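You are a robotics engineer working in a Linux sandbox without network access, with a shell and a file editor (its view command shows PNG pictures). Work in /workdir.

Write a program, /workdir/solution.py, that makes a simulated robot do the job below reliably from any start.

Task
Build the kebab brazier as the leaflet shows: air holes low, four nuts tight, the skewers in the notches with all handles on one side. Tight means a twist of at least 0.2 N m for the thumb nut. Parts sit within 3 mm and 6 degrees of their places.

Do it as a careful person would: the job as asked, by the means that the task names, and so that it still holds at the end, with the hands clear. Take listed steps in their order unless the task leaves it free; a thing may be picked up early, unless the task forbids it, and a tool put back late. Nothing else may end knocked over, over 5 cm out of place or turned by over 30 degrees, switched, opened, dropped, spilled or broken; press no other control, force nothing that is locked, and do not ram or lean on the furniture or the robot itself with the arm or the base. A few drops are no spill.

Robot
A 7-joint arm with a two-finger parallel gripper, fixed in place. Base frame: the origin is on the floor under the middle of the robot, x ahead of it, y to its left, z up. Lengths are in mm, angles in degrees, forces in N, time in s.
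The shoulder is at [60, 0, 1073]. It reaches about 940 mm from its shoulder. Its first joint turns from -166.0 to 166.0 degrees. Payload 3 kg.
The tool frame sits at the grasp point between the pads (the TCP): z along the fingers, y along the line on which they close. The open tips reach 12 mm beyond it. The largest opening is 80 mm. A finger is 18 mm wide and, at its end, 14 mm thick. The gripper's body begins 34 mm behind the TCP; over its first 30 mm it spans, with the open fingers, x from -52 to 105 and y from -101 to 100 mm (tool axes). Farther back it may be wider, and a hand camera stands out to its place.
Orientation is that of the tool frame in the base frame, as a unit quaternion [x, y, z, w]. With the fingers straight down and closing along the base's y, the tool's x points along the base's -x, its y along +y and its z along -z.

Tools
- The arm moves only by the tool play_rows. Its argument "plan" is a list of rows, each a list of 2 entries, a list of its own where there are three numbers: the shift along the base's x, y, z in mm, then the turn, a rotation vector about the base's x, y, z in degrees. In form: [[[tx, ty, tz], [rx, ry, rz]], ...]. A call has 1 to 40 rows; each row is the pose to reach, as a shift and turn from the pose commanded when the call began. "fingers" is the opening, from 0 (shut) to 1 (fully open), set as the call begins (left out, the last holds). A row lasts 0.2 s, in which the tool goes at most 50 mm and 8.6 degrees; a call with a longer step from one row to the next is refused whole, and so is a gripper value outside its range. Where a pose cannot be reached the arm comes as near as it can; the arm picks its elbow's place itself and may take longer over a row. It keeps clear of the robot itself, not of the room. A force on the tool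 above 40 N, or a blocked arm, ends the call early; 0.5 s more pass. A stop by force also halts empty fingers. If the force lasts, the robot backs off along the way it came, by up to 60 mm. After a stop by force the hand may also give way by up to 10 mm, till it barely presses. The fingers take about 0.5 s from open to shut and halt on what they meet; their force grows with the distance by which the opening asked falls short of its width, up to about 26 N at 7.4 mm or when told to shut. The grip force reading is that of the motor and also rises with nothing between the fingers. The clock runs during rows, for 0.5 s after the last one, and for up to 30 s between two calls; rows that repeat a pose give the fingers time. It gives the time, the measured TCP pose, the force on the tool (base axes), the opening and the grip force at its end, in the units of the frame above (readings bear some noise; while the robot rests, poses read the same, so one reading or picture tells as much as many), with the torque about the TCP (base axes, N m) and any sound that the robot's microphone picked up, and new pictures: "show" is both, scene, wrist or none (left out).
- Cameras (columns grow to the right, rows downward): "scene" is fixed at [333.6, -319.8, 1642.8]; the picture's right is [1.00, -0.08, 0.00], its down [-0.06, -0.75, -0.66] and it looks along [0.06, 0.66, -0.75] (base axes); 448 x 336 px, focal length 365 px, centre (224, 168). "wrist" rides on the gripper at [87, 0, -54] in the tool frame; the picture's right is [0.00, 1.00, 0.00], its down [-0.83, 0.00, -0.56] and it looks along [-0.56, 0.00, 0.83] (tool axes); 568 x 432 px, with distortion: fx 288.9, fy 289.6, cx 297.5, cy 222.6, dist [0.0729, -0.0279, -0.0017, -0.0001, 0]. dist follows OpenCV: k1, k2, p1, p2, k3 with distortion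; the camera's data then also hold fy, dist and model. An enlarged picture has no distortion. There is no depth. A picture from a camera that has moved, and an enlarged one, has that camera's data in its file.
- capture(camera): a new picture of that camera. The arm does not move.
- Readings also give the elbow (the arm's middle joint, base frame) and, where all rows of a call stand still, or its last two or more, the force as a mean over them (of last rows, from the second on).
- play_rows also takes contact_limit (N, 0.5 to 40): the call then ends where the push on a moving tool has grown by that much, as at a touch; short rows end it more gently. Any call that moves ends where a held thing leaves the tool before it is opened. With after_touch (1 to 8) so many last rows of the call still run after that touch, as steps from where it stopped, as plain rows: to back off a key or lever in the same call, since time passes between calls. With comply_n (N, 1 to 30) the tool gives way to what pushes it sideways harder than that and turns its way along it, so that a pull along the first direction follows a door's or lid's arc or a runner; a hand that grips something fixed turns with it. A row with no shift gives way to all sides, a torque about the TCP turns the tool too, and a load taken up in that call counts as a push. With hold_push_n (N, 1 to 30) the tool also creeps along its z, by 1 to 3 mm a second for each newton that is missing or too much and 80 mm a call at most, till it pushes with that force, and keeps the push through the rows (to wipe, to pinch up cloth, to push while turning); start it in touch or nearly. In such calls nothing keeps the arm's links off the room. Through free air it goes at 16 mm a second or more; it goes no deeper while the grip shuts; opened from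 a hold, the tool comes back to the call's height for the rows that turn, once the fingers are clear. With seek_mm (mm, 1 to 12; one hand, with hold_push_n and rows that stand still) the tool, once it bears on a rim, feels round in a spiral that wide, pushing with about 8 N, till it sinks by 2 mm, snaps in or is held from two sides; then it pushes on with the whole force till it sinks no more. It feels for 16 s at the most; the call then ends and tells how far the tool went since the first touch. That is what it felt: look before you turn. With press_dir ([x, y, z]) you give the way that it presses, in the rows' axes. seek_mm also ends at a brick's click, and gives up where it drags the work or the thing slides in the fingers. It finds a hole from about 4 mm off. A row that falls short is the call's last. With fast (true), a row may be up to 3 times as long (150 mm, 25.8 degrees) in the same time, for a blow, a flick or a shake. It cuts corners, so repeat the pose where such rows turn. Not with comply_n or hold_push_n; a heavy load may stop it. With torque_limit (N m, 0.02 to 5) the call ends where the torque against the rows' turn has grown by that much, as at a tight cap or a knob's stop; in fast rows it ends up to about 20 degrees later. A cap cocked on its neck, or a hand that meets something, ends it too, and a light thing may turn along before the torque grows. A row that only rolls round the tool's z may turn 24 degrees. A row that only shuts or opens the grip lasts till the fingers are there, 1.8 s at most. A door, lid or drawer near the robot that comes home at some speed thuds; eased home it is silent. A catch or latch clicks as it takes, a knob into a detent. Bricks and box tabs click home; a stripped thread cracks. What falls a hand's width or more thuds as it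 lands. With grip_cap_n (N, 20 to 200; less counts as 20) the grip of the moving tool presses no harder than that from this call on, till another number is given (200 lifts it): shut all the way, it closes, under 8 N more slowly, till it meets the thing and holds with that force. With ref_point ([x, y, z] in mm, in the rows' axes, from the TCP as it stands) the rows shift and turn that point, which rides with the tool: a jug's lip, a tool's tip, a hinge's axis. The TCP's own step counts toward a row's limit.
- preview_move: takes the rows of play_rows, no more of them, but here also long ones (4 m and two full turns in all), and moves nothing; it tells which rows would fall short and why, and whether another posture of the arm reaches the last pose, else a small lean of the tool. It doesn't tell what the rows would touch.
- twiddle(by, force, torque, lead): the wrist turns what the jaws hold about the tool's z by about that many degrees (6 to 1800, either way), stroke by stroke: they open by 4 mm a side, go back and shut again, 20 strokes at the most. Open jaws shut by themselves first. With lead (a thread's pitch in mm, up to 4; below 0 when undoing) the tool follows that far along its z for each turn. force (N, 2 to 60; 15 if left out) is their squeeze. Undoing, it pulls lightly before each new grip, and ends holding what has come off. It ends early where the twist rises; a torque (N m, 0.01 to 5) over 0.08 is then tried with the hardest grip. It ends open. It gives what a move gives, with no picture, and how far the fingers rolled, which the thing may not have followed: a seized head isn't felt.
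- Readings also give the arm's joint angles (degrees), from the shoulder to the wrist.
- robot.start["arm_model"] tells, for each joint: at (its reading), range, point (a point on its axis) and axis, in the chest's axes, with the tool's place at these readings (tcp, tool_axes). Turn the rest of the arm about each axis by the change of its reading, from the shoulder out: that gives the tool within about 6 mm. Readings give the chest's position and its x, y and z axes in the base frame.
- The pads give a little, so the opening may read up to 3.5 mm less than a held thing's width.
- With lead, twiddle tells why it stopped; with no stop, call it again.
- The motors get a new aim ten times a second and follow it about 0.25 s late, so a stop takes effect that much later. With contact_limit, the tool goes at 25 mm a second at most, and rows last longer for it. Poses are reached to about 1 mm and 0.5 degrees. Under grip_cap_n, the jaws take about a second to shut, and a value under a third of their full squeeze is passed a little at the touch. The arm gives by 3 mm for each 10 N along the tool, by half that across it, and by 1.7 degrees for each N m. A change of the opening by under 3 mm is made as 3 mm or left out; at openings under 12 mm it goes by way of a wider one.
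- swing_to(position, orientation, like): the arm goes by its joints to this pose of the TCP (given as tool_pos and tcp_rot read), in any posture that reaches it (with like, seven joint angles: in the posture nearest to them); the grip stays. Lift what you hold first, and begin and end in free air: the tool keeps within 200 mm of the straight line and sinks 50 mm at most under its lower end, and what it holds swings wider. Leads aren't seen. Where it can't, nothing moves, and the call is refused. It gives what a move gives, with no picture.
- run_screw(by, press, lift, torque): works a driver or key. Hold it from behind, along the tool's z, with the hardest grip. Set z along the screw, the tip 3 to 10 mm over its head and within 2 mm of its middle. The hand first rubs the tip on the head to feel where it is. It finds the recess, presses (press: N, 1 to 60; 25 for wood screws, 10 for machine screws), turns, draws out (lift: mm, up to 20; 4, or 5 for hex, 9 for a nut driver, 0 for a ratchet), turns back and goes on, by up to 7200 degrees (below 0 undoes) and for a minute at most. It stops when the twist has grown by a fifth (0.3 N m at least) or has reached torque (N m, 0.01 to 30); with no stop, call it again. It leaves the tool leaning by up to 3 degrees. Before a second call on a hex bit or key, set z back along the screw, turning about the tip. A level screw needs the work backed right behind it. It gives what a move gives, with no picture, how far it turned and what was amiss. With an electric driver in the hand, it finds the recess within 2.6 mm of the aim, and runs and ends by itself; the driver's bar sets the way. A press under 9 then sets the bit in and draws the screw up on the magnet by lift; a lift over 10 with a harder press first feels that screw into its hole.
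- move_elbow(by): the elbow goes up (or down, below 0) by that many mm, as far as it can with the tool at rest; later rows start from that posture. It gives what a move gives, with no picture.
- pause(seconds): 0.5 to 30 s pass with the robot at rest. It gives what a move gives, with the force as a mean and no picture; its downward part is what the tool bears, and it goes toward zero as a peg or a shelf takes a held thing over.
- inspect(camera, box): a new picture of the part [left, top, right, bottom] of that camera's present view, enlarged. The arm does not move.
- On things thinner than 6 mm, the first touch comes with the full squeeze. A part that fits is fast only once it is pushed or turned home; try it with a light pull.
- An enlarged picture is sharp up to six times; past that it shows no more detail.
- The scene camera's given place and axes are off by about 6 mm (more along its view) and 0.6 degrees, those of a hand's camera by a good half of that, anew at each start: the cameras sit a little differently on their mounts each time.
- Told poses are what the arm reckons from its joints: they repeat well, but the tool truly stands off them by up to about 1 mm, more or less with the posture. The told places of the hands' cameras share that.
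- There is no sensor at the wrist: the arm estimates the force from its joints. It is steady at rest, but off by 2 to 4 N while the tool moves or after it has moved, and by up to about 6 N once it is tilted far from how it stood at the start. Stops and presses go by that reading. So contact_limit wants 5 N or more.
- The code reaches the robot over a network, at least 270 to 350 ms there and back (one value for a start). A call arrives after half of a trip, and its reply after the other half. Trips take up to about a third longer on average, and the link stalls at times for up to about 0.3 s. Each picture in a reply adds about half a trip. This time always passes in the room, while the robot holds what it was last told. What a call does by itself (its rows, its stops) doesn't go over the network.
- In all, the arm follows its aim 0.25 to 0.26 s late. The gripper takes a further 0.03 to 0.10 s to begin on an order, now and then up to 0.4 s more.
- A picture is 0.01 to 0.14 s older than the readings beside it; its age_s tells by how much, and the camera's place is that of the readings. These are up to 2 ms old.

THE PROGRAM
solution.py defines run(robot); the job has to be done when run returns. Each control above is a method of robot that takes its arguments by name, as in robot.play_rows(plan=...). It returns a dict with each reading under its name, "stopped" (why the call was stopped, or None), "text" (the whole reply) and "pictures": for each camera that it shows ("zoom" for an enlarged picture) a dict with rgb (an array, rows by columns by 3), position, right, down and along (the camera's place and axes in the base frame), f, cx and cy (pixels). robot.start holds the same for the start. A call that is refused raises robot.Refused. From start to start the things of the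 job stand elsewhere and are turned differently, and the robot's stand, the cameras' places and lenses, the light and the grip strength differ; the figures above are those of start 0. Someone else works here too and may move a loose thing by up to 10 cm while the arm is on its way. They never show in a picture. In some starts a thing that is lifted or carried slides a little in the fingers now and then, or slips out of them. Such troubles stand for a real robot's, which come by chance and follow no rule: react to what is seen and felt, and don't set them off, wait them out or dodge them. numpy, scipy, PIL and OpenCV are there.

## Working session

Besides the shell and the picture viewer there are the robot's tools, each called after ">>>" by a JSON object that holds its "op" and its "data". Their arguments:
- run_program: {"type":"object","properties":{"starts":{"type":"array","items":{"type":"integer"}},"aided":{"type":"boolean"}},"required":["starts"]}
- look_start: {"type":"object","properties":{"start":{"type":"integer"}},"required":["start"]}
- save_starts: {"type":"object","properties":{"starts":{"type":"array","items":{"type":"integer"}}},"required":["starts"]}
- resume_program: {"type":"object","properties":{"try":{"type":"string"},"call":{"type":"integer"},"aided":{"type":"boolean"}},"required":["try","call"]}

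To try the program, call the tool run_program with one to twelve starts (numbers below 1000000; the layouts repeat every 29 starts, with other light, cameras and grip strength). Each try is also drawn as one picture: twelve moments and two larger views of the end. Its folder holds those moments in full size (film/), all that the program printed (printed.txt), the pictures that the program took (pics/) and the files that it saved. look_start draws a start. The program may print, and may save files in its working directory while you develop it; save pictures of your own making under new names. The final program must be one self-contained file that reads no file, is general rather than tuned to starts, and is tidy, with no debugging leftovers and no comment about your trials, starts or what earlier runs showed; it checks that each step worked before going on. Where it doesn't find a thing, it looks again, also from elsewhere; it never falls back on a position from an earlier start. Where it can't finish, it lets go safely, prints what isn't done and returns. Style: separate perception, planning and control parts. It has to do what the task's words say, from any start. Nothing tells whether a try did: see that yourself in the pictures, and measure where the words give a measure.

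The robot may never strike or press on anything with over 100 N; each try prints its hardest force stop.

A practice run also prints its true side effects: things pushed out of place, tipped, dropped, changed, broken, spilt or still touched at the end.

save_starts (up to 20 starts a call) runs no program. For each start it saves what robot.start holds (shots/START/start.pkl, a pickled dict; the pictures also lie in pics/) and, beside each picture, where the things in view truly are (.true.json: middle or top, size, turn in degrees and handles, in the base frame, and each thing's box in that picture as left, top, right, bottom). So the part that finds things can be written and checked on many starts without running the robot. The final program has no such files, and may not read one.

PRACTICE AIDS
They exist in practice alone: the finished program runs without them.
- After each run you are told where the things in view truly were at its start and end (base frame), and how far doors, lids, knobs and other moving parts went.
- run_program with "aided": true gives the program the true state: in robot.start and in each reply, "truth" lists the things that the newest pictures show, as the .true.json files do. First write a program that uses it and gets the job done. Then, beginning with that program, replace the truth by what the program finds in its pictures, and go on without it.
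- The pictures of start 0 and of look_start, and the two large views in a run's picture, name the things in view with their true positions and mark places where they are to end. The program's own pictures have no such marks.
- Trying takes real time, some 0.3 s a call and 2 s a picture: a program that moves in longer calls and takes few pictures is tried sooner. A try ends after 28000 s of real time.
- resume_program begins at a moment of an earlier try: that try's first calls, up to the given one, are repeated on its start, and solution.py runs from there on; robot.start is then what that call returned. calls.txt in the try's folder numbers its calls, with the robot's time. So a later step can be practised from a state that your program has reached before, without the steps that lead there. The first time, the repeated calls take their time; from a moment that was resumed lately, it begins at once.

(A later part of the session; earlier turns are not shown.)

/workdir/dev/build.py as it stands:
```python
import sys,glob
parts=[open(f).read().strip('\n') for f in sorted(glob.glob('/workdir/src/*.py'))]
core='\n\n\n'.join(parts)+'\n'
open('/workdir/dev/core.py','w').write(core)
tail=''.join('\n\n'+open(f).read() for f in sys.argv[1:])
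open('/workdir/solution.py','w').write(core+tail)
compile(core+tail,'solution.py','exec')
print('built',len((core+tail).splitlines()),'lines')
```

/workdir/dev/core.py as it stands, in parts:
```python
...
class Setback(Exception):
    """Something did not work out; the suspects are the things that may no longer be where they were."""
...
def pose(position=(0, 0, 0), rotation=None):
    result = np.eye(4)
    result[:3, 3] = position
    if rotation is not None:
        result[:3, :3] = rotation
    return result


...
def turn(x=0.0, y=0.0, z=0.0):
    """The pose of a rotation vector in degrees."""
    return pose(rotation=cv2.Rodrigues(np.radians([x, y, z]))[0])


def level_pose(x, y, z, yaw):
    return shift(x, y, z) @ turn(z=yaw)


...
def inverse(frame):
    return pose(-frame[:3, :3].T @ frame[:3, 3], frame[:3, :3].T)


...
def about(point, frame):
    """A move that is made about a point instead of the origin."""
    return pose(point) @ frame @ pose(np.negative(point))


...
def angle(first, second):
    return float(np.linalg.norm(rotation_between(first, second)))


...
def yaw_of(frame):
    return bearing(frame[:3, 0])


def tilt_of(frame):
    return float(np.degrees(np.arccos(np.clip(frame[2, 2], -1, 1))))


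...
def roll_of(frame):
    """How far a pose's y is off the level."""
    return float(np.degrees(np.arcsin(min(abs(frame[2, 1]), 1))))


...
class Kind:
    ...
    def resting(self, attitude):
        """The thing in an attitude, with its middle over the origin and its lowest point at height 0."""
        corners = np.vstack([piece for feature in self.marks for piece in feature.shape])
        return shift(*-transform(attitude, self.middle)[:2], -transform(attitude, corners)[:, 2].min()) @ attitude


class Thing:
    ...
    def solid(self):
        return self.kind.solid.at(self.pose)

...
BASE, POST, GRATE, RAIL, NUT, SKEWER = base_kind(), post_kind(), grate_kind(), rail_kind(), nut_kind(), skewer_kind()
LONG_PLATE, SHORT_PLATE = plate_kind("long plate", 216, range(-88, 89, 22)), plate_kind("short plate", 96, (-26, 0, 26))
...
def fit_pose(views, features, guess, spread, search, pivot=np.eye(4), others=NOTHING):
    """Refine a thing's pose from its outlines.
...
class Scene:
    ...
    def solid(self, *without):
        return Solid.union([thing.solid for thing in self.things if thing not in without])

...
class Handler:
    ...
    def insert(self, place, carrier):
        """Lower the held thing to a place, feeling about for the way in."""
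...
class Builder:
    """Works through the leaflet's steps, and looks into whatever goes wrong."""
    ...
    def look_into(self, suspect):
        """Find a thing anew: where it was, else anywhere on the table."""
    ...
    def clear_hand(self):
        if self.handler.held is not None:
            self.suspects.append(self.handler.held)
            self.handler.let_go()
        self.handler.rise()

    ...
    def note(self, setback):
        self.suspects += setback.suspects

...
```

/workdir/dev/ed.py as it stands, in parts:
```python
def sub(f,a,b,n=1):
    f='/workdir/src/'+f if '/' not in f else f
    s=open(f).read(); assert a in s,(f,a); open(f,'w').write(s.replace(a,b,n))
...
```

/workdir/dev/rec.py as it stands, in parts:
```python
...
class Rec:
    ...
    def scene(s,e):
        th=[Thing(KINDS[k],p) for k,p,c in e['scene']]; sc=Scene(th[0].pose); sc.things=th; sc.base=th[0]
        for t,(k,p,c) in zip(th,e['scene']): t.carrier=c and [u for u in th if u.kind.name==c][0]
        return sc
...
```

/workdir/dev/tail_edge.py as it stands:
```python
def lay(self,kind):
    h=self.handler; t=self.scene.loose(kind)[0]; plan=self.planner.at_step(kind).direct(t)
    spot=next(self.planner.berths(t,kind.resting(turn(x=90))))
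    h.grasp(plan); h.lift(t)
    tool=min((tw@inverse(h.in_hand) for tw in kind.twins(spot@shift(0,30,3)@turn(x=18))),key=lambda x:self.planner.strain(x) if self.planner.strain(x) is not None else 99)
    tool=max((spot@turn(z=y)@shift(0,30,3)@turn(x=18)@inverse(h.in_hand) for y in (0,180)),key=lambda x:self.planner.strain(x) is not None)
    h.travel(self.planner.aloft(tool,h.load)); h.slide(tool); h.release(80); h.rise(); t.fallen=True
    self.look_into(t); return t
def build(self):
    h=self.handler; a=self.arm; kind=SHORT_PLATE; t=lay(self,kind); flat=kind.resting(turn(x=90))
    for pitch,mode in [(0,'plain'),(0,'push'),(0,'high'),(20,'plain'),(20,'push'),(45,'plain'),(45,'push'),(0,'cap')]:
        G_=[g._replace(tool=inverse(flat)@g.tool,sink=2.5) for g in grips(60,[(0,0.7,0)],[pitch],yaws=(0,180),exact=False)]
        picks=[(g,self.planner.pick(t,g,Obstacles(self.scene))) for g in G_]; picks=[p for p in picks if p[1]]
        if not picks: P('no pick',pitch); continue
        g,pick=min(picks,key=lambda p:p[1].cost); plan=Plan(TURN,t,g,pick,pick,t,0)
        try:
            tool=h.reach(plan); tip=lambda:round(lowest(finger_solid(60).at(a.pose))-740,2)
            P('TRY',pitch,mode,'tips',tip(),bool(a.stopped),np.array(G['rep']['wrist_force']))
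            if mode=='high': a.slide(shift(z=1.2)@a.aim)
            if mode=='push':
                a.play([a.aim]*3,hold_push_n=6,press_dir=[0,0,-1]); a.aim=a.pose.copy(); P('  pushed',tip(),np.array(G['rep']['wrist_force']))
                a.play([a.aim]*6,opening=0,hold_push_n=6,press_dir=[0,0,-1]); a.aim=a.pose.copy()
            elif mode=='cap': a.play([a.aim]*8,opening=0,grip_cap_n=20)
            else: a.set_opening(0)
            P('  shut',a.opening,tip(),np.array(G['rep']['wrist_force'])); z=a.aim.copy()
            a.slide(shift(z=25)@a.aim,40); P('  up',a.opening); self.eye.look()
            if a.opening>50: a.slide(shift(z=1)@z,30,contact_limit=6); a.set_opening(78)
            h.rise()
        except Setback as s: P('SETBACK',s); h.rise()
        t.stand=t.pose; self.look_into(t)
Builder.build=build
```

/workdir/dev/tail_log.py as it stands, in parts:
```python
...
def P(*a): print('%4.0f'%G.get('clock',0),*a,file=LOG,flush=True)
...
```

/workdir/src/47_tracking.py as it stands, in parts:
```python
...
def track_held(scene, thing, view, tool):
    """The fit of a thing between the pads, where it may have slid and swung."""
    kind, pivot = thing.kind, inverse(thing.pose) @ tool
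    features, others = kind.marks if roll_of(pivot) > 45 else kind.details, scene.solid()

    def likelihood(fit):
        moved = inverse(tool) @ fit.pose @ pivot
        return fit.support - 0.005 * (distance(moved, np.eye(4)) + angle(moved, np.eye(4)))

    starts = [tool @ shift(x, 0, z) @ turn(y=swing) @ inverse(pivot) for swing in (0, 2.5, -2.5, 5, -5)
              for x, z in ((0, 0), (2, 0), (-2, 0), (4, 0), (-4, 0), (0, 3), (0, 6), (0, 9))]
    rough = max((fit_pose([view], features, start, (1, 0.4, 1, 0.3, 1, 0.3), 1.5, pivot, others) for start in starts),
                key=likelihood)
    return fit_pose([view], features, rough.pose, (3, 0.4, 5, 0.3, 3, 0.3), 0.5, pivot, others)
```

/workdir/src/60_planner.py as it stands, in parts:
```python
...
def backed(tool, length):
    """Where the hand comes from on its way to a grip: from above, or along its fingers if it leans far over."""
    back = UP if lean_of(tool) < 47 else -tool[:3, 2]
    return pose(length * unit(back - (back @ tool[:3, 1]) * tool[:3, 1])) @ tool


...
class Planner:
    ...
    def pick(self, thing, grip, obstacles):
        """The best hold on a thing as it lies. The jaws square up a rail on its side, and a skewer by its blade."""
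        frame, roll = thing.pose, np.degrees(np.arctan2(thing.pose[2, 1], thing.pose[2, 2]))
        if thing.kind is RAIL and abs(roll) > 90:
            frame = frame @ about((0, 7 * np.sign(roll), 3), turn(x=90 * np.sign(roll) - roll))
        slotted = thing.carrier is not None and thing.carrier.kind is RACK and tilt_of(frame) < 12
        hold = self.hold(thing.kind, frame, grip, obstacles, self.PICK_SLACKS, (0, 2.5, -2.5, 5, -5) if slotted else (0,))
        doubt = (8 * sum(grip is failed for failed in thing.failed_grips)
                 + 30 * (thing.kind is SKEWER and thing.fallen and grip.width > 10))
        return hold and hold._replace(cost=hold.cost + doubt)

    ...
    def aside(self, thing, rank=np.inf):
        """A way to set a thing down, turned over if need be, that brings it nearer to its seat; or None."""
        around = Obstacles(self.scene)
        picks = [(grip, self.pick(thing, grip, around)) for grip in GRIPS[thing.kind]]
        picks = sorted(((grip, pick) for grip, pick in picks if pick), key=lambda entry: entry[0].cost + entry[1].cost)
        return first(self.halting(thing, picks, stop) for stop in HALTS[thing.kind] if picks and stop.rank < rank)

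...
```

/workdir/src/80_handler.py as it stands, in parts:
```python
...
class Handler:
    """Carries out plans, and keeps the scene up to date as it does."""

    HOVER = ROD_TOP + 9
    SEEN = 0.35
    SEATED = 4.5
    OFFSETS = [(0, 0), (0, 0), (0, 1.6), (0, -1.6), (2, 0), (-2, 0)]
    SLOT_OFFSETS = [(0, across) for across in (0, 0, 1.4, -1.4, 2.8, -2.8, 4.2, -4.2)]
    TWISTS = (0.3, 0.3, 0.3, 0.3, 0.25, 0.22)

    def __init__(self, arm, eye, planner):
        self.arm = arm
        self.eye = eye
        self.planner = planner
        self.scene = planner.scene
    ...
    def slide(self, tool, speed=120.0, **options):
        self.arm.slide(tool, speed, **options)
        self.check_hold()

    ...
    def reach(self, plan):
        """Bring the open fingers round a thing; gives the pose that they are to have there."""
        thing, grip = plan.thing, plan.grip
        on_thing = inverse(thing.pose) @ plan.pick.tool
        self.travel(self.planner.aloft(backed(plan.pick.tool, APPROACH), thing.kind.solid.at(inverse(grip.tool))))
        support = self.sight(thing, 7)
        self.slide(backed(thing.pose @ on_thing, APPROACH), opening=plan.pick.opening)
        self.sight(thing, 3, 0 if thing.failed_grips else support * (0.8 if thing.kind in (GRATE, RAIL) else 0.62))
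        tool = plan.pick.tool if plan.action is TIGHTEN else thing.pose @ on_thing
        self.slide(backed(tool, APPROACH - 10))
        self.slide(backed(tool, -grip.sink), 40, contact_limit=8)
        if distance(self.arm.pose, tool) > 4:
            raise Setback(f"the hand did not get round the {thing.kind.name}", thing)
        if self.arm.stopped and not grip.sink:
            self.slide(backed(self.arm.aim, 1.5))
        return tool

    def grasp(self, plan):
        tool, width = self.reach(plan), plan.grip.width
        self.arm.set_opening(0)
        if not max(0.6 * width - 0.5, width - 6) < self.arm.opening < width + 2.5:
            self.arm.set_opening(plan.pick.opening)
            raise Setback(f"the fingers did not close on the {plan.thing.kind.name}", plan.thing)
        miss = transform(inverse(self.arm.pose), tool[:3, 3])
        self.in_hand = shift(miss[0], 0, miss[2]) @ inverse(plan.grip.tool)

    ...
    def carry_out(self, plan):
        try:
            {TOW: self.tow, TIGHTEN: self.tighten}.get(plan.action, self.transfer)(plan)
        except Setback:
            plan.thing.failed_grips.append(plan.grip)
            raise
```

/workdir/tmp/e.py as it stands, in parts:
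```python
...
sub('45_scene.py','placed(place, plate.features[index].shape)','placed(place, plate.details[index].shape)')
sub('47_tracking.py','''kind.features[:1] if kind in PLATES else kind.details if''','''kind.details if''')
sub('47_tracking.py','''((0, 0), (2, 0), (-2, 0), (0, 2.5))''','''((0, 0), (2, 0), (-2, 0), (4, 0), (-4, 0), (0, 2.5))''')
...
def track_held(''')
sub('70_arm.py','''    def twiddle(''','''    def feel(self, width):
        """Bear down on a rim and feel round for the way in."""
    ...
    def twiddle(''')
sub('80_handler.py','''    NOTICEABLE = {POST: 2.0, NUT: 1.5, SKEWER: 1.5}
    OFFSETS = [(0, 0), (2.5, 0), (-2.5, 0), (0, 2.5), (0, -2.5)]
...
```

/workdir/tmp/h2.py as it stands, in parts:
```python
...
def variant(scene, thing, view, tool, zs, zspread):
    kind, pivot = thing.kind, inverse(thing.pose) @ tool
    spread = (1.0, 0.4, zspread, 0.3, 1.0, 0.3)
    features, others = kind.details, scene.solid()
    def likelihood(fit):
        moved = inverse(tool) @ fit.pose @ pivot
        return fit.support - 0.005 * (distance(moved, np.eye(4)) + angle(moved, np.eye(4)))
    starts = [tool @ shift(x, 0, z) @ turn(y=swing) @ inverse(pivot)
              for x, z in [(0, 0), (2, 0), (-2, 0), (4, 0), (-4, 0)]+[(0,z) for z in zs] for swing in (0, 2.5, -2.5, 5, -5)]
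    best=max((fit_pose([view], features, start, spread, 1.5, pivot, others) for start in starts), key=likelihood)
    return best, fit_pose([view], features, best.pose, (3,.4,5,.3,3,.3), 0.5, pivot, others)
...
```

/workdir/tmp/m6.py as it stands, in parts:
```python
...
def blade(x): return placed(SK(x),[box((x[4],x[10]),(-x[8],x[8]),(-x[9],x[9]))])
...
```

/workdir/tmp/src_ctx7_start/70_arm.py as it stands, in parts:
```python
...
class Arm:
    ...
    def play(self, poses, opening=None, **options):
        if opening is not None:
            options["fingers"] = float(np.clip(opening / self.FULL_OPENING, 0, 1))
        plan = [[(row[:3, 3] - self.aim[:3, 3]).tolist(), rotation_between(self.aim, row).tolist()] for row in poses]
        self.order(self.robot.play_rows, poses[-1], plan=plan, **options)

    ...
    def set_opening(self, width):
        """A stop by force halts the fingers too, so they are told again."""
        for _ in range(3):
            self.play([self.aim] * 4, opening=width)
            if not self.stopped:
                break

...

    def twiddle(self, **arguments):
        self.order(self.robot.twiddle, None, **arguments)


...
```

```bash
cd /workdir; grep -v "chk\|seek\|see #\|REVIEW" runs/033_start1/out.txt | cut -c1-180 | head -120
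```

```text
  83   grasped 2.2
 117   FOUND short plate [ 324. -119.    2.] tilt 93 None ERR [0.6 0.6 1.5] yaw 0.5 tilt 93/90
 134 TRY 0 plain tips 1.06 True [ 0.6 -0.7  1.3]
 136   shut 0.0 1.16 [0.7 0.3 2.2]
 138   up 0.0
 160   FOUND short plate [315. -95.   1.] tilt 91 None ERR [ 0.6 -0.   0.9] yaw 0.4 tilt 91/90
 160 no pick 0
 160 no pick 0
 160 no pick 20
 160 no pick 20
 160 no pick 45
 160 no pick 45
 160 no pick 0
 160 END cpu 19
```

```bash
cd /workdir && python3 - <<'EOF'
import sys; sys.path.insert(0,'dev')
from ed import *
sub('/workdir/dev/tail_edge.py','''        G_=[''','''        c=t.centre; t.pose=min((level_pose(c[0],c[1],self.scene.table,yaw_of(t.pose))@kind.resting(turn(x=s)) for s in (90,-90)),key=lambda f:angle(f,t.pose))
        G_=[''')
sub('/workdir/dev/tail_edge.py',"[(0,'plain'),(0,'push'),(0,'high'),(20,'plain'),(20,'push'),(45,'plain'),(45,'push'),(0,'cap')]","[(0,'push'),(20,'push'),(45,'push'),(0,'plain'),(20,'plain'),(45,'plain'),(0,'cap')]")
EOF
python3 dev/build.py dev/tail_log.py dev/tail_edge.py; cat dev/ed.py | head -12
```

```text
built 2441 lines
def sub(f,a,b,n=1):
    f='/workdir/src/'+f if '/' not in f else f
    s=open(f).read(); assert a in s,(f,a); open(f,'w').write(s.replace(a,b,n))
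def between(f,a,b,new):
    f='/workdir/src/'+f if '/' not in f else f
    s=open(f).read(); i=s.index(a); j=s.index(b,i) if b else len(s); open(f,'w').write(s[:i]+new+s[j:])
```

>>> {"op": "run_program", "data": {"starts": [1], "aided": true}}

```text
start 1: the program ran to its end; ended at 77 s after 44 calls; force stops 0; side effects: none; picture: runs/034_start1/film.png
truly, at the start (base frame, mm): corner post middle [562.0, 615.0, 771.0], turned -60.0 degrees; corner post middle [580.0, 106.0, 771.0], turned 66.0 degrees; corner post middle [512.0, 313.0, 771.0], turned -76.0 degrees; corner post middle [300.0, 449.0, 771.0], turned 48.0 degrees; long plate middle [394.0, 706.0, 775.0], turned -37.0 degrees; short plate middle [317.0, 710.0, 775.0], turned -37.0 degrees; notched rail middle [166.0, 485.0, 749.0], turned -47.0 degrees; long plate middle [419.0, 739.0, 775.0], turned -37.0 degrees; short plate middle [420.0, 634.0, 775.0], turned -37.0 degrees; notched rail middle [165.0, 557.0, 749.0], turned -46.0 degrees; coal grate middle [279.0, 588.0, 766.0], turned -52.0 degrees; short skewer middle [701.0, 279.0, 766.0], turned -37.0 degrees; short skewer middle [772.0, 278.0, 764.0], turned -36.0 degrees; short skewer middle [808.0, 252.0, 764.0], turned -36.0 degrees; short skewer middle [887.0, 101.0, 746.0], turned -56.0 degrees; short skewer middle [879.0, 200.0, 764.0], turned -36.0 degrees
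truly, at the end (base frame, mm): corner post middle [562.0, 615.0, 771.0], turned -60.0 degrees; corner post middle [300.0, 449.0, 771.0], turned 48.0 degrees; long plate middle [394.0, 706.0, 775.0], turned -37.0 degrees; short plate middle [317.0, 710.0, 775.0], turned -37.0 degrees; notched rail middle [166.0, 485.0, 749.0], turned -47.0 degrees; long plate middle [419.0, 739.0, 775.0], turned -37.0 degrees; short plate middle [420.0, 634.0, 775.0], turned -37.0 degrees; notched rail middle [165.0, 557.0, 749.0], turned -46.0 degrees; coal grate middle [279.0, 588.0, 766.0], turned -52.0 degrees; short skewer middle [701.0, 279.0, 766.0], turned -37.0 degrees; short skewer middle [772.0, 278.0, 764.0], turned -36.0 degrees; short skewer middle [808.0, 252.0, 764.0], turned -36.0 degrees; short skewer middle [887.0, 101.0, 746.0], turned -56.0 degrees; short skewer middle [879.0, 200.0, 764.0], turned -36.0 degrees; plate holder middle [394.0, 706.0, 750.0], turned -37.0 degrees; brazier base middle [557.0, 416.0, 790.0], turned -45.0 degrees
Not done: the short plate is not where it was
```

```bash
cd /workdir; grep -v "chk\|seek\|see #\|REVIEW" runs/034_start1/out.txt | cut -c1-180 | head -120
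```

```text
  77 END cpu 14
```

```bash
cd /workdir && cat runs/034_start1/out.txt; python3 - <<'EOF'
import sys; sys.path.insert(0,'dev')
from ed import *
sub('80_handler.py','''support * (0.8 if thing.kind in (GRATE, RAIL) else 0.62))
''','''support * self.SEEN_AGAIN.get(thing.kind, 0))
''')
sub('80_handler.py','''    SEEN = 0.35
''','''    SEEN = 0.35
    SEEN_AGAIN = {GRATE: 0.8, RAIL: 0.8, SKEWER: 0.6}
''')
EOF
python3 dev/build.py dev/tail_log.py dev/tail_edge.py
```

```text
  74   see #42 short plate 122/134 [-0.1  0.4  0.  -0. ] ERR [0.1 0.3 0.7] yaw 0.5 tilt 0/0
  77   see #44 short plate 98/180 [ 0.1 -0.1  0.   0.1] ERR [0.2 0.1 0.7] yaw 0.6 tilt 0/0
  77 END cpu 14
built 2442 lines
```

>>> {"op": "run_program", "data": {"starts": [1], "aided": true}}

```text
start 1: the program ran to its end; ended at 341 s after 195 calls; force stops 2, the hardest at 40 N; side effects: none; picture: runs/035_start1/film.png
truly, at the start (base frame, mm): corner post middle [562.0, 615.0, 771.0], turned -60.0 degrees; corner post middle [580.0, 106.0, 771.0], turned 66.0 degrees; corner post middle [512.0, 313.0, 771.0], turned -76.0 degrees; corner post middle [300.0, 449.0, 771.0], turned 48.0 degrees; long plate middle [394.0, 706.0, 775.0], turned -37.0 degrees; short plate middle [317.0, 710.0, 775.0], turned -37.0 degrees; notched rail middle [166.0, 485.0, 749.0], turned -47.0 degrees; long plate middle [419.0, 739.0, 775.0], turned -37.0 degrees; short plate middle [420.0, 634.0, 775.0], turned -37.0 degrees; notched rail middle [165.0, 557.0, 749.0], turned -46.0 degrees; coal grate middle [279.0, 588.0, 766.0], turned -52.0 degrees; short skewer middle [701.0, 279.0, 766.0], turned -37.0 degrees; short skewer middle [772.0, 278.0, 764.0], turned -36.0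 degrees; short skewer middle [808.0, 252.0, 764.0], turned -36.0 degrees; short skewer middle [887.0, 101.0, 746.0], turned -56.0 degrees; short skewer middle [879.0, 200.0, 764.0], turned -36.0 degrees
truly, at the end (base frame, mm): corner post middle [562.0, 615.0, 771.0], turned -60.0 degrees; corner post middle [580.0, 106.0, 771.0], turned 66.0 degrees; corner post middle [512.0, 313.0, 771.0], turned -76.0 degrees; corner post middle [300.0, 449.0, 771.0], turned 48.0 degrees; long plate middle [394.0, 706.0, 775.0], turned -37.0 degrees; short plate middle [703.0, 104.0, 741.0], turned -23.0 degrees; notched rail middle [166.0, 485.0, 749.0], turned -47.0 degrees; long plate middle [419.0, 739.0, 775.0], turned -37.0 degrees; short plate middle [420.0, 634.0, 775.0], turned -37.0 degrees; notched rail middle [165.0, 557.0, 749.0], turned -46.0 degrees; coal grate middle [279.0, 588.0, 766.0], turned -52.0 degrees; short skewer middle [701.0, 279.0, 766.0], turned -37.0 degrees; short skewer middle [772.0, 278.0, 764.0], turned -36.0 degrees; short skewer middle [811.0, 256.0, 764.0], turned -36.0 degrees; short skewer middle [887.0, 101.0, 746.0], turned -56.0 degrees; short skewer middle [879.0, 200.0, 764.0], turned -36.0 degrees
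```

```bash
cd /workdir; grep -v "chk\|seek\|see #\|REVIEW" runs/035_start1/out.txt | cut -c1-180 | head -120
```

```text
  83   grasped 2.2
 116   FOUND short plate [ 325. -120.    2.] tilt 93 None ERR [-0.2 -0.1  1.8] yaw -0.1 tilt 93/90
 133 TRY 0 push tips 0.76 False [-0.8  0.2  4.3]
 135   pushed 0.76 [1.6 0.6 5.2]
 137   shut 59.1 1.06 [-0.2 -1.2  6.7]
 139   up 59.1
 162   FOUND short plate [ 325. -120.    1.] tilt 90 None ERR [-0.1  0.4  0.8] yaw -0.1 tilt 90/90
 175 TRY 20 push tips 0.71 False [-1.4 -0.7  4.6]
 176   pushed 0.71 [-3.6 -1.1  7.2]
 178   shut 59.1 0.74 [-0.2 -1.4  6.1]
 180   up 59.1
 208   FOUND short plate [ 325. -119.    1.] tilt 90 None ERR [0.  0.  0.8] yaw -0.1 tilt 90/90
 208 no pick 45
 225 TRY 0 plain tips 0.8 False [-1.8 -0.1  3.3]
 226   STOP play_rows stopped in row 1: the force on the tool passed its limit at 40 N (the readings are from after the stop); the commanded pose is now the measured one [703.1 103
 228   shut 59.1 1.21 [-1.  -0.4  2.8]
 229   up 59.1
 253   FOUND short plate [ 323. -118.    1.] tilt 90 None ERR [0.1 0.6 0.8] yaw -0.2 tilt 90/90
 266 TRY 20 plain tips 0.81 False [-2.3 -0.4  4.9]
 267   shut 59.1 0.84 [ 0.4 -0.5  4. ]
 269   up 59.1
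 297   FOUND short plate [ 324. -118.    1.] tilt 90 None ERR [0.3 0.6 0.8] yaw -0.2 tilt 90/90
 297 no pick 45
 313 TRY 0 cap tips 0.66 False [-0.4  2.4  5.4]
 314   STOP play_rows stopped in row 1: the force on the tool passed its limit at 40 N (the readings are from after the stop); the commanded pose is now the measured one [704.5 104
 314   shut 70.3 0.66 [-1.6  0.6  4.5]
 316   up 70.0
 340   FOUND short plate [ 324. -118.    1.] tilt 90 None ERR [0.4 0.6 0.8] yaw -0.3 tilt 90/90
 340 END cpu 28
```

```bash
cd /workdir && python3 - <<'EOF'
import sys; sys.path.insert(0,'dev')
from ed import *
sub('70_arm.py','''    def twiddle(self''','''    def pinch(self):
        """Shut the fingers with their tips pressed on what lies under them."""
        for opening, rows in ((None, 3), (0, 7)):
            self.play([self.aim] * rows, opening, hold_push_n=6, press_dir=[0, 0, -1])
            self.aim = self.pose.copy()

    def twiddle(self''')
sub('80_handler.py','''        self.arm.set_opening(0)
        if not max''','''        if plan.grip.sink:
            self.arm.pinch()
        else:
            self.arm.set_opening(0)
        if not max''')
sub('80_handler.py','''            self.arm.set_opening(plan.pick.opening)
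            raise Setback(f"the fingers''','''            self.slide(backed(self.arm.aim, plan.grip.sink))
            self.arm.set_opening(plan.pick.opening)
            raise Setback(f"the fingers''')
sub('60_planner.py','''        """The best hold on a thing as it lies. The jaws square up a rail on its side, and a skewer by its blade."""
        frame, roll = thing.pose, np.degrees(np.arctan2(thing.pose[2, 1], thing.pose[2, 2]))
        if thing.kind is RAIL and abs(roll) > 90:
            frame = frame @ about((0, 7 * np.sign(roll), 3), turn(x=90 * np.sign(roll) - roll))
''','''        """The best hold on a thing as it lies. The jaws square up a rail on its side, or a plate that is pinched."""
        frame, roll = thing.pose, np.degrees(np.arctan2(thing.pose[2, 1], thing.pose[2, 2]))
        squaring = turn(x=90 * np.sign(roll) - roll)
        if thing.kind is RAIL and abs(roll) > 90:
            frame = frame @ about((0, 7 * np.sign(roll), 3), squaring)
        elif grip.sink and abs(abs(roll) - 90) < 14:
            frame = frame @ about((0, 0, 60 * (abs(roll) > 90)), squaring)
''')
sub('47_tracking.py','''    features, others = kind.marks if roll_of(pivot) > 45 else kind.details, scene.solid()
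''','''    features, others = kind.details, scene.solid()
    if roll_of(pivot) > 45:
        return max((fit_pose([view], kind.marks, tool @ turn(x=roll) @ inverse(pivot), (2, 0.4, 2, 4, 4, 1), 4, pivot, others)
                    for roll in (0, 5, -5, 10, -10)), key=merit)
''')
sub('/workdir/dev/tail_edge.py','def build(self):','def old(self):')
sub('/workdir/dev/tail_edge.py','Builder.build=build','''def build(self):
    for kind in (SHORT_PLATE,LONG_PLATE):
        t=lay(self,kind)
        for _ in range(6):
            plan=self.planner.aside(t) if t.fallen else None
            if plan is None: P('NO PLAN' if t.fallen else 'DONE'); break
            try: self.handler.carry_out(plan)
            except Setback as s: self.note(s); self.clear_hand()
            self.look_into(t); self.suspects=[]
            if t.carrier is self.scene.rack and tilt_of(t.pose)<12: t.fallen=False
Builder.build=build''')
EOF
python3 dev/build.py dev/tail_log.py dev/tail_edge.py
```

```text
built 2468 lines
```

>>> {"op": "run_program", "data": {"starts": [1,0], "aided": true}}

```text
start 1: the program ran to its end; ended at 176 s after 95 calls; force stops 0; side effects: none; picture: runs/036_start1/film.png
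truly, at the start (base frame, mm): corner post middle [562.0, 615.0, 771.0], turned -60.0 degrees; corner post middle [580.0, 106.0, 771.0], turned 66.0 degrees; corner post middle [512.0, 313.0, 771.0], turned -76.0 degrees; corner post middle [300.0, 449.0, 771.0], turned 48.0 degrees; long plate middle [394.0, 706.0, 775.0], turned -37.0 degrees; short plate middle [317.0, 710.0, 775.0], turned -37.0 degrees; notched rail middle [166.0, 485.0, 749.0], turned -47.0 degrees; long plate middle [419.0, 739.0, 775.0], turned -37.0 degrees; short plate middle [420.0, 634.0, 775.0], turned -37.0 degrees; notched rail middle [165.0, 557.0, 749.0], turned -46.0 degrees; coal grate middle [279.0, 588.0, 766.0], turned -52.0 degrees; short skewer middle [701.0, 279.0, 766.0], turned -37.0 degrees; short skewer middle [772.0, 278.0, 764.0], turned -36.0 degrees; short skewer middle [808.0, 252.0, 764.0], turned -36.0 degrees; short skewer middle [887.0, 101.0, 746.0], turned -56.0 degrees; short skewer middle [879.0, 200.0, 764.0], turned -36.0 degrees
truly, at the end (base frame, mm): corner post middle [562.0, 615.0, 771.0], turned -60.0 degrees; corner post middle [580.0, 106.0, 771.0], turned 66.0 degrees; corner post middle [512.0, 313.0, 771.0], turned -76.0 degrees; corner post middle [300.0, 449.0, 771.0], turned 48.0 degrees; long plate middle [671.0, 497.0, 741.0], turned -43.0 degrees; short plate middle [702.0, 100.0, 741.0], turned -23.0 degrees; notched rail middle [166.0, 485.0, 749.0], turned -47.0 degrees; long plate middle [419.0, 739.0, 775.0], turned -37.0 degrees; short plate middle [420.0, 634.0, 775.0], turned -37.0 degrees; notched rail middle [165.0, 557.0, 749.0], turned -46.0 degrees; coal grate middle [279.0, 588.0, 766.0], turned -52.0 degrees; short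 skewer middle [701.0, 279.0, 766.0], turned -37.0 degrees; short skewer middle [772.0, 278.0, 764.0], turned -36.0 degrees; short skewer middle [808.0, 252.0, 764.0], turned -36.0 degrees; short skewer middle [887.0, 101.0, 746.0], turned -56.0 degrees; short skewer middle [879.0, 200.0, 764.0], turned -36.0 degrees

start 0: the program ran to its end; ended at 509 s after 245 calls; force stops 0; side effects: none; picture: runs/036_start0/film.png
truly, at the start (base frame, mm): corner post middle [287.0, 336.0, 771.0], turned -158.0 degrees; corner post middle [423.0, 654.0, 771.0], turned -127.0 degrees; corner post middle [183.0, 349.0, 771.0], turned -143.0 degrees; corner post middle [464.0, 529.0, 771.0], turned 22.0 degrees; long plate middle [212.0, 778.0, 775.0], turned -50.0 degrees; short plate middle [139.0, 800.0, 775.0], turned -50.0 degrees; notched rail middle [4.0, 521.0, 749.0], turned -48.0 degrees; long plate middle [244.0, 805.0, 775.0], turned -50.0 degrees; short plate middle [222.0, 702.0, 775.0], turned -50.0 degrees; notched rail middle [51.0, 549.0, 749.0], turned -47.0 degrees; coal grate middle [103.0, 623.0, 766.0], turned -36.0 degrees; short skewer middle [498.0, 275.0, 764.0], turned -46.0 degrees; short skewer middle [696.0, 111.0, 746.0], turned -28.0 degrees; short skewer middle [592.0, 257.0, 764.0], turned -47.0 degrees; short skewer middle [623.0, 225.0, 764.0], turned -47.0 degrees; short skewer middle [653.0, 193.0, 764.0], turned -47.0 degrees
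truly, at the end (base frame, mm): corner post middle [287.0, 336.0, 771.0], turned -158.0 degrees; corner post middle [423.0, 654.0, 771.0], turned -127.0 degrees; corner post middle [183.0, 349.0, 771.0], turned -143.0 degrees; corner post middle [464.0, 529.0, 771.0], turned 22.0 degrees; long plate middle [273.0, 726.0, 852.0], turned 40.0 degrees; short plate middle [619.0, 434.0, 741.0], turned -45.0 degrees; notched rail middle [20.0, 535.0, 749.0], turned -50.0 degrees; long plate middle [244.0, 805.0, 775.0], turned -50.0 degrees; short plate middle [219.0, 702.0, 775.0], turned -50.0 degrees; notched rail middle [52.0, 550.0, 749.0], turned -48.0 degrees; coal grate middle [103.0, 623.0, 766.0], turned -36.0 degrees; short skewer middle [498.0, 275.0, 764.0], turned -46.0 degrees; short skewer middle [696.0, 111.0, 746.0], turned -28.0 degrees; short skewer middle [592.0, 257.0, 764.0], turned -47.0 degrees; short skewer middle [623.0, 225.0, 764.0], turned -47.0 degrees; short skewer middle [653.0, 193.0, 764.0], turned -47.0 degrees
```

```bash
cd /workdir; for s in 0 1; do grep -v "chk\|seek\|see #\|REVIEW" runs/036_start$s/out.txt | cut -c1-150 | head -70; done
```

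```text
  86   grasped 2.2
 120   FOUND short plate [181. 155.   2.] tilt 94 None ERR [-0.4  0.   1. ] yaw -0.0 tilt 94/90
 120 NO PLAN
 136   grasped 2.4
 175   FOUND long plate [-180.   95.    2.] tilt 91 None ERR [-0.6  1.   0.3] yaw 0.4 tilt 91/90
 175 PLAN #95 turn long plate [-150.   96.    2.] -> [-301.  108.  113.] w60 x-25 p-10 r0>p80 r0 t90 cost 60 open 70.0 73.0
 194   grasped 59.6
 204   rack #109 80/86 [-1.4 -1.2  0.5]
 206   held #111 259/320 [-0.9  0.   0.1  0.7 -0.1 -0.2] ERR [-0.4  0.7 -1.5] yaw -4.4 tilt 90/90
 214   lower 6 gap -1.3 F [ 2.3 -1.3 -3.2] o 59.5 
 247   FOUND long plate [-307. -142.   23.] tilt 32 None ERR [-210.  -157.8  -89.7] yaw -86.7 tilt 32/90
 247 PLAN #131 turn long plate [-307. -158.   -3.] -> [-350.  112.    5.] w3 x36 p-12 r31>p-13 r0 t0 cost 17 open 23.0 16.0
 261 SETBACK #134 the long plate is not where it was [array([-307., -142.,   23.])]
 281   FOUND long plate [-318. -197.   17.] tilt 74 None ERR [-256.1 -189.   -95. ] yaw -87.1 tilt 74/90
 281 PLAN #146 turn long plate [-318. -225.    9.] -> [-301.  108.  113.] w60 x0 p-22 r16>p70 r0 t90 cost 35 open 70.0 73.0
 317 SETBACK #157 the fingers did not close on the long plate [array([-319., -198.,   17.])]
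 340   FOUND long plate [-305. -174.   53.] tilt 27 None ERR [-231.  -181.5  -59.5] yaw -88.3 tilt 27/90
 340   FOUND rail [-315. -193.    9.] tilt 20 None ERR [ 1.4  2.7 -0. ] yaw 0.4 tilt 20/0
 340 PLAN #172 turn long plate [-303. -160.   26.] -> [-350.  112.    5.] w3 x27 p-3 r26>p0 r0 t0 cost 3 open 23.0 16.0
 377 SETBACK #182 the fingers did not close on the long plate [array([-308., -176.,   53.])]
 400   LOST ['long plate'] [([273.0, 726.0, 852.0], 90), ([244.0, 805.0, 775.0], 0)]
 474   FOUND long plate [-307. -170.   29.] tilt 36 None ERR [-229.9 -177.9  -83.2] yaw -88.5 tilt 36/90
 509   FOUND long plate [-310. -171.   27.] tilt 141 None ERR [-232.6 -176.3  -85.5] yaw -88.6 tilt 141/90
 509 NO PLAN
 509 END cpu 104
  88   grasped 2.2
 121   FOUND short plate [ 326. -122.    2.] tilt 93 None ERR [-0.1 -0.1  1.7] yaw -0.1 tilt 93/90
 121 NO PLAN
 143   grasped 2.5
 176   FOUND long plate [ 25. 135.   1.] tilt 92 None ERR [-0.1  0.8  1. ] yaw -0.2 tilt 92/90
 176 NO PLAN
 176 END cpu 27
```

```bash
cd /workdir && ls && wc -l src/* && ls runs | tail -20
```

```text
dev
pics
runs
shots
solution.py
src
start0
tmp
    19 src/00_head.py
   191 src/10_geometry.py
    77 src/15_colours.py
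   205 src/20_parts.py
   216 src/30_camera.py
    91 src/35_search.py
    74 src/40_calibration.py
   188 src/45_scene.py
    55 src/47_tracking.py
   151 src/48_fallen.py
    83 src/50_kinematics.py
    72 src/55_grips.py
   351 src/60_planner.py
   117 src/70_arm.py
    71 src/75_survey.py
   254 src/80_handler.py
    92 src/90_builder.py
  2307 total
028_start0
028_start1
028_start10
028_start13
028_start16
028_start8
029_start12
029_start15
029_start18
029_start29
029_start3
029_start7
030_start15
031_start15
032_start1
033_start1
034_start1
035_start1
036_start0
036_start1
```

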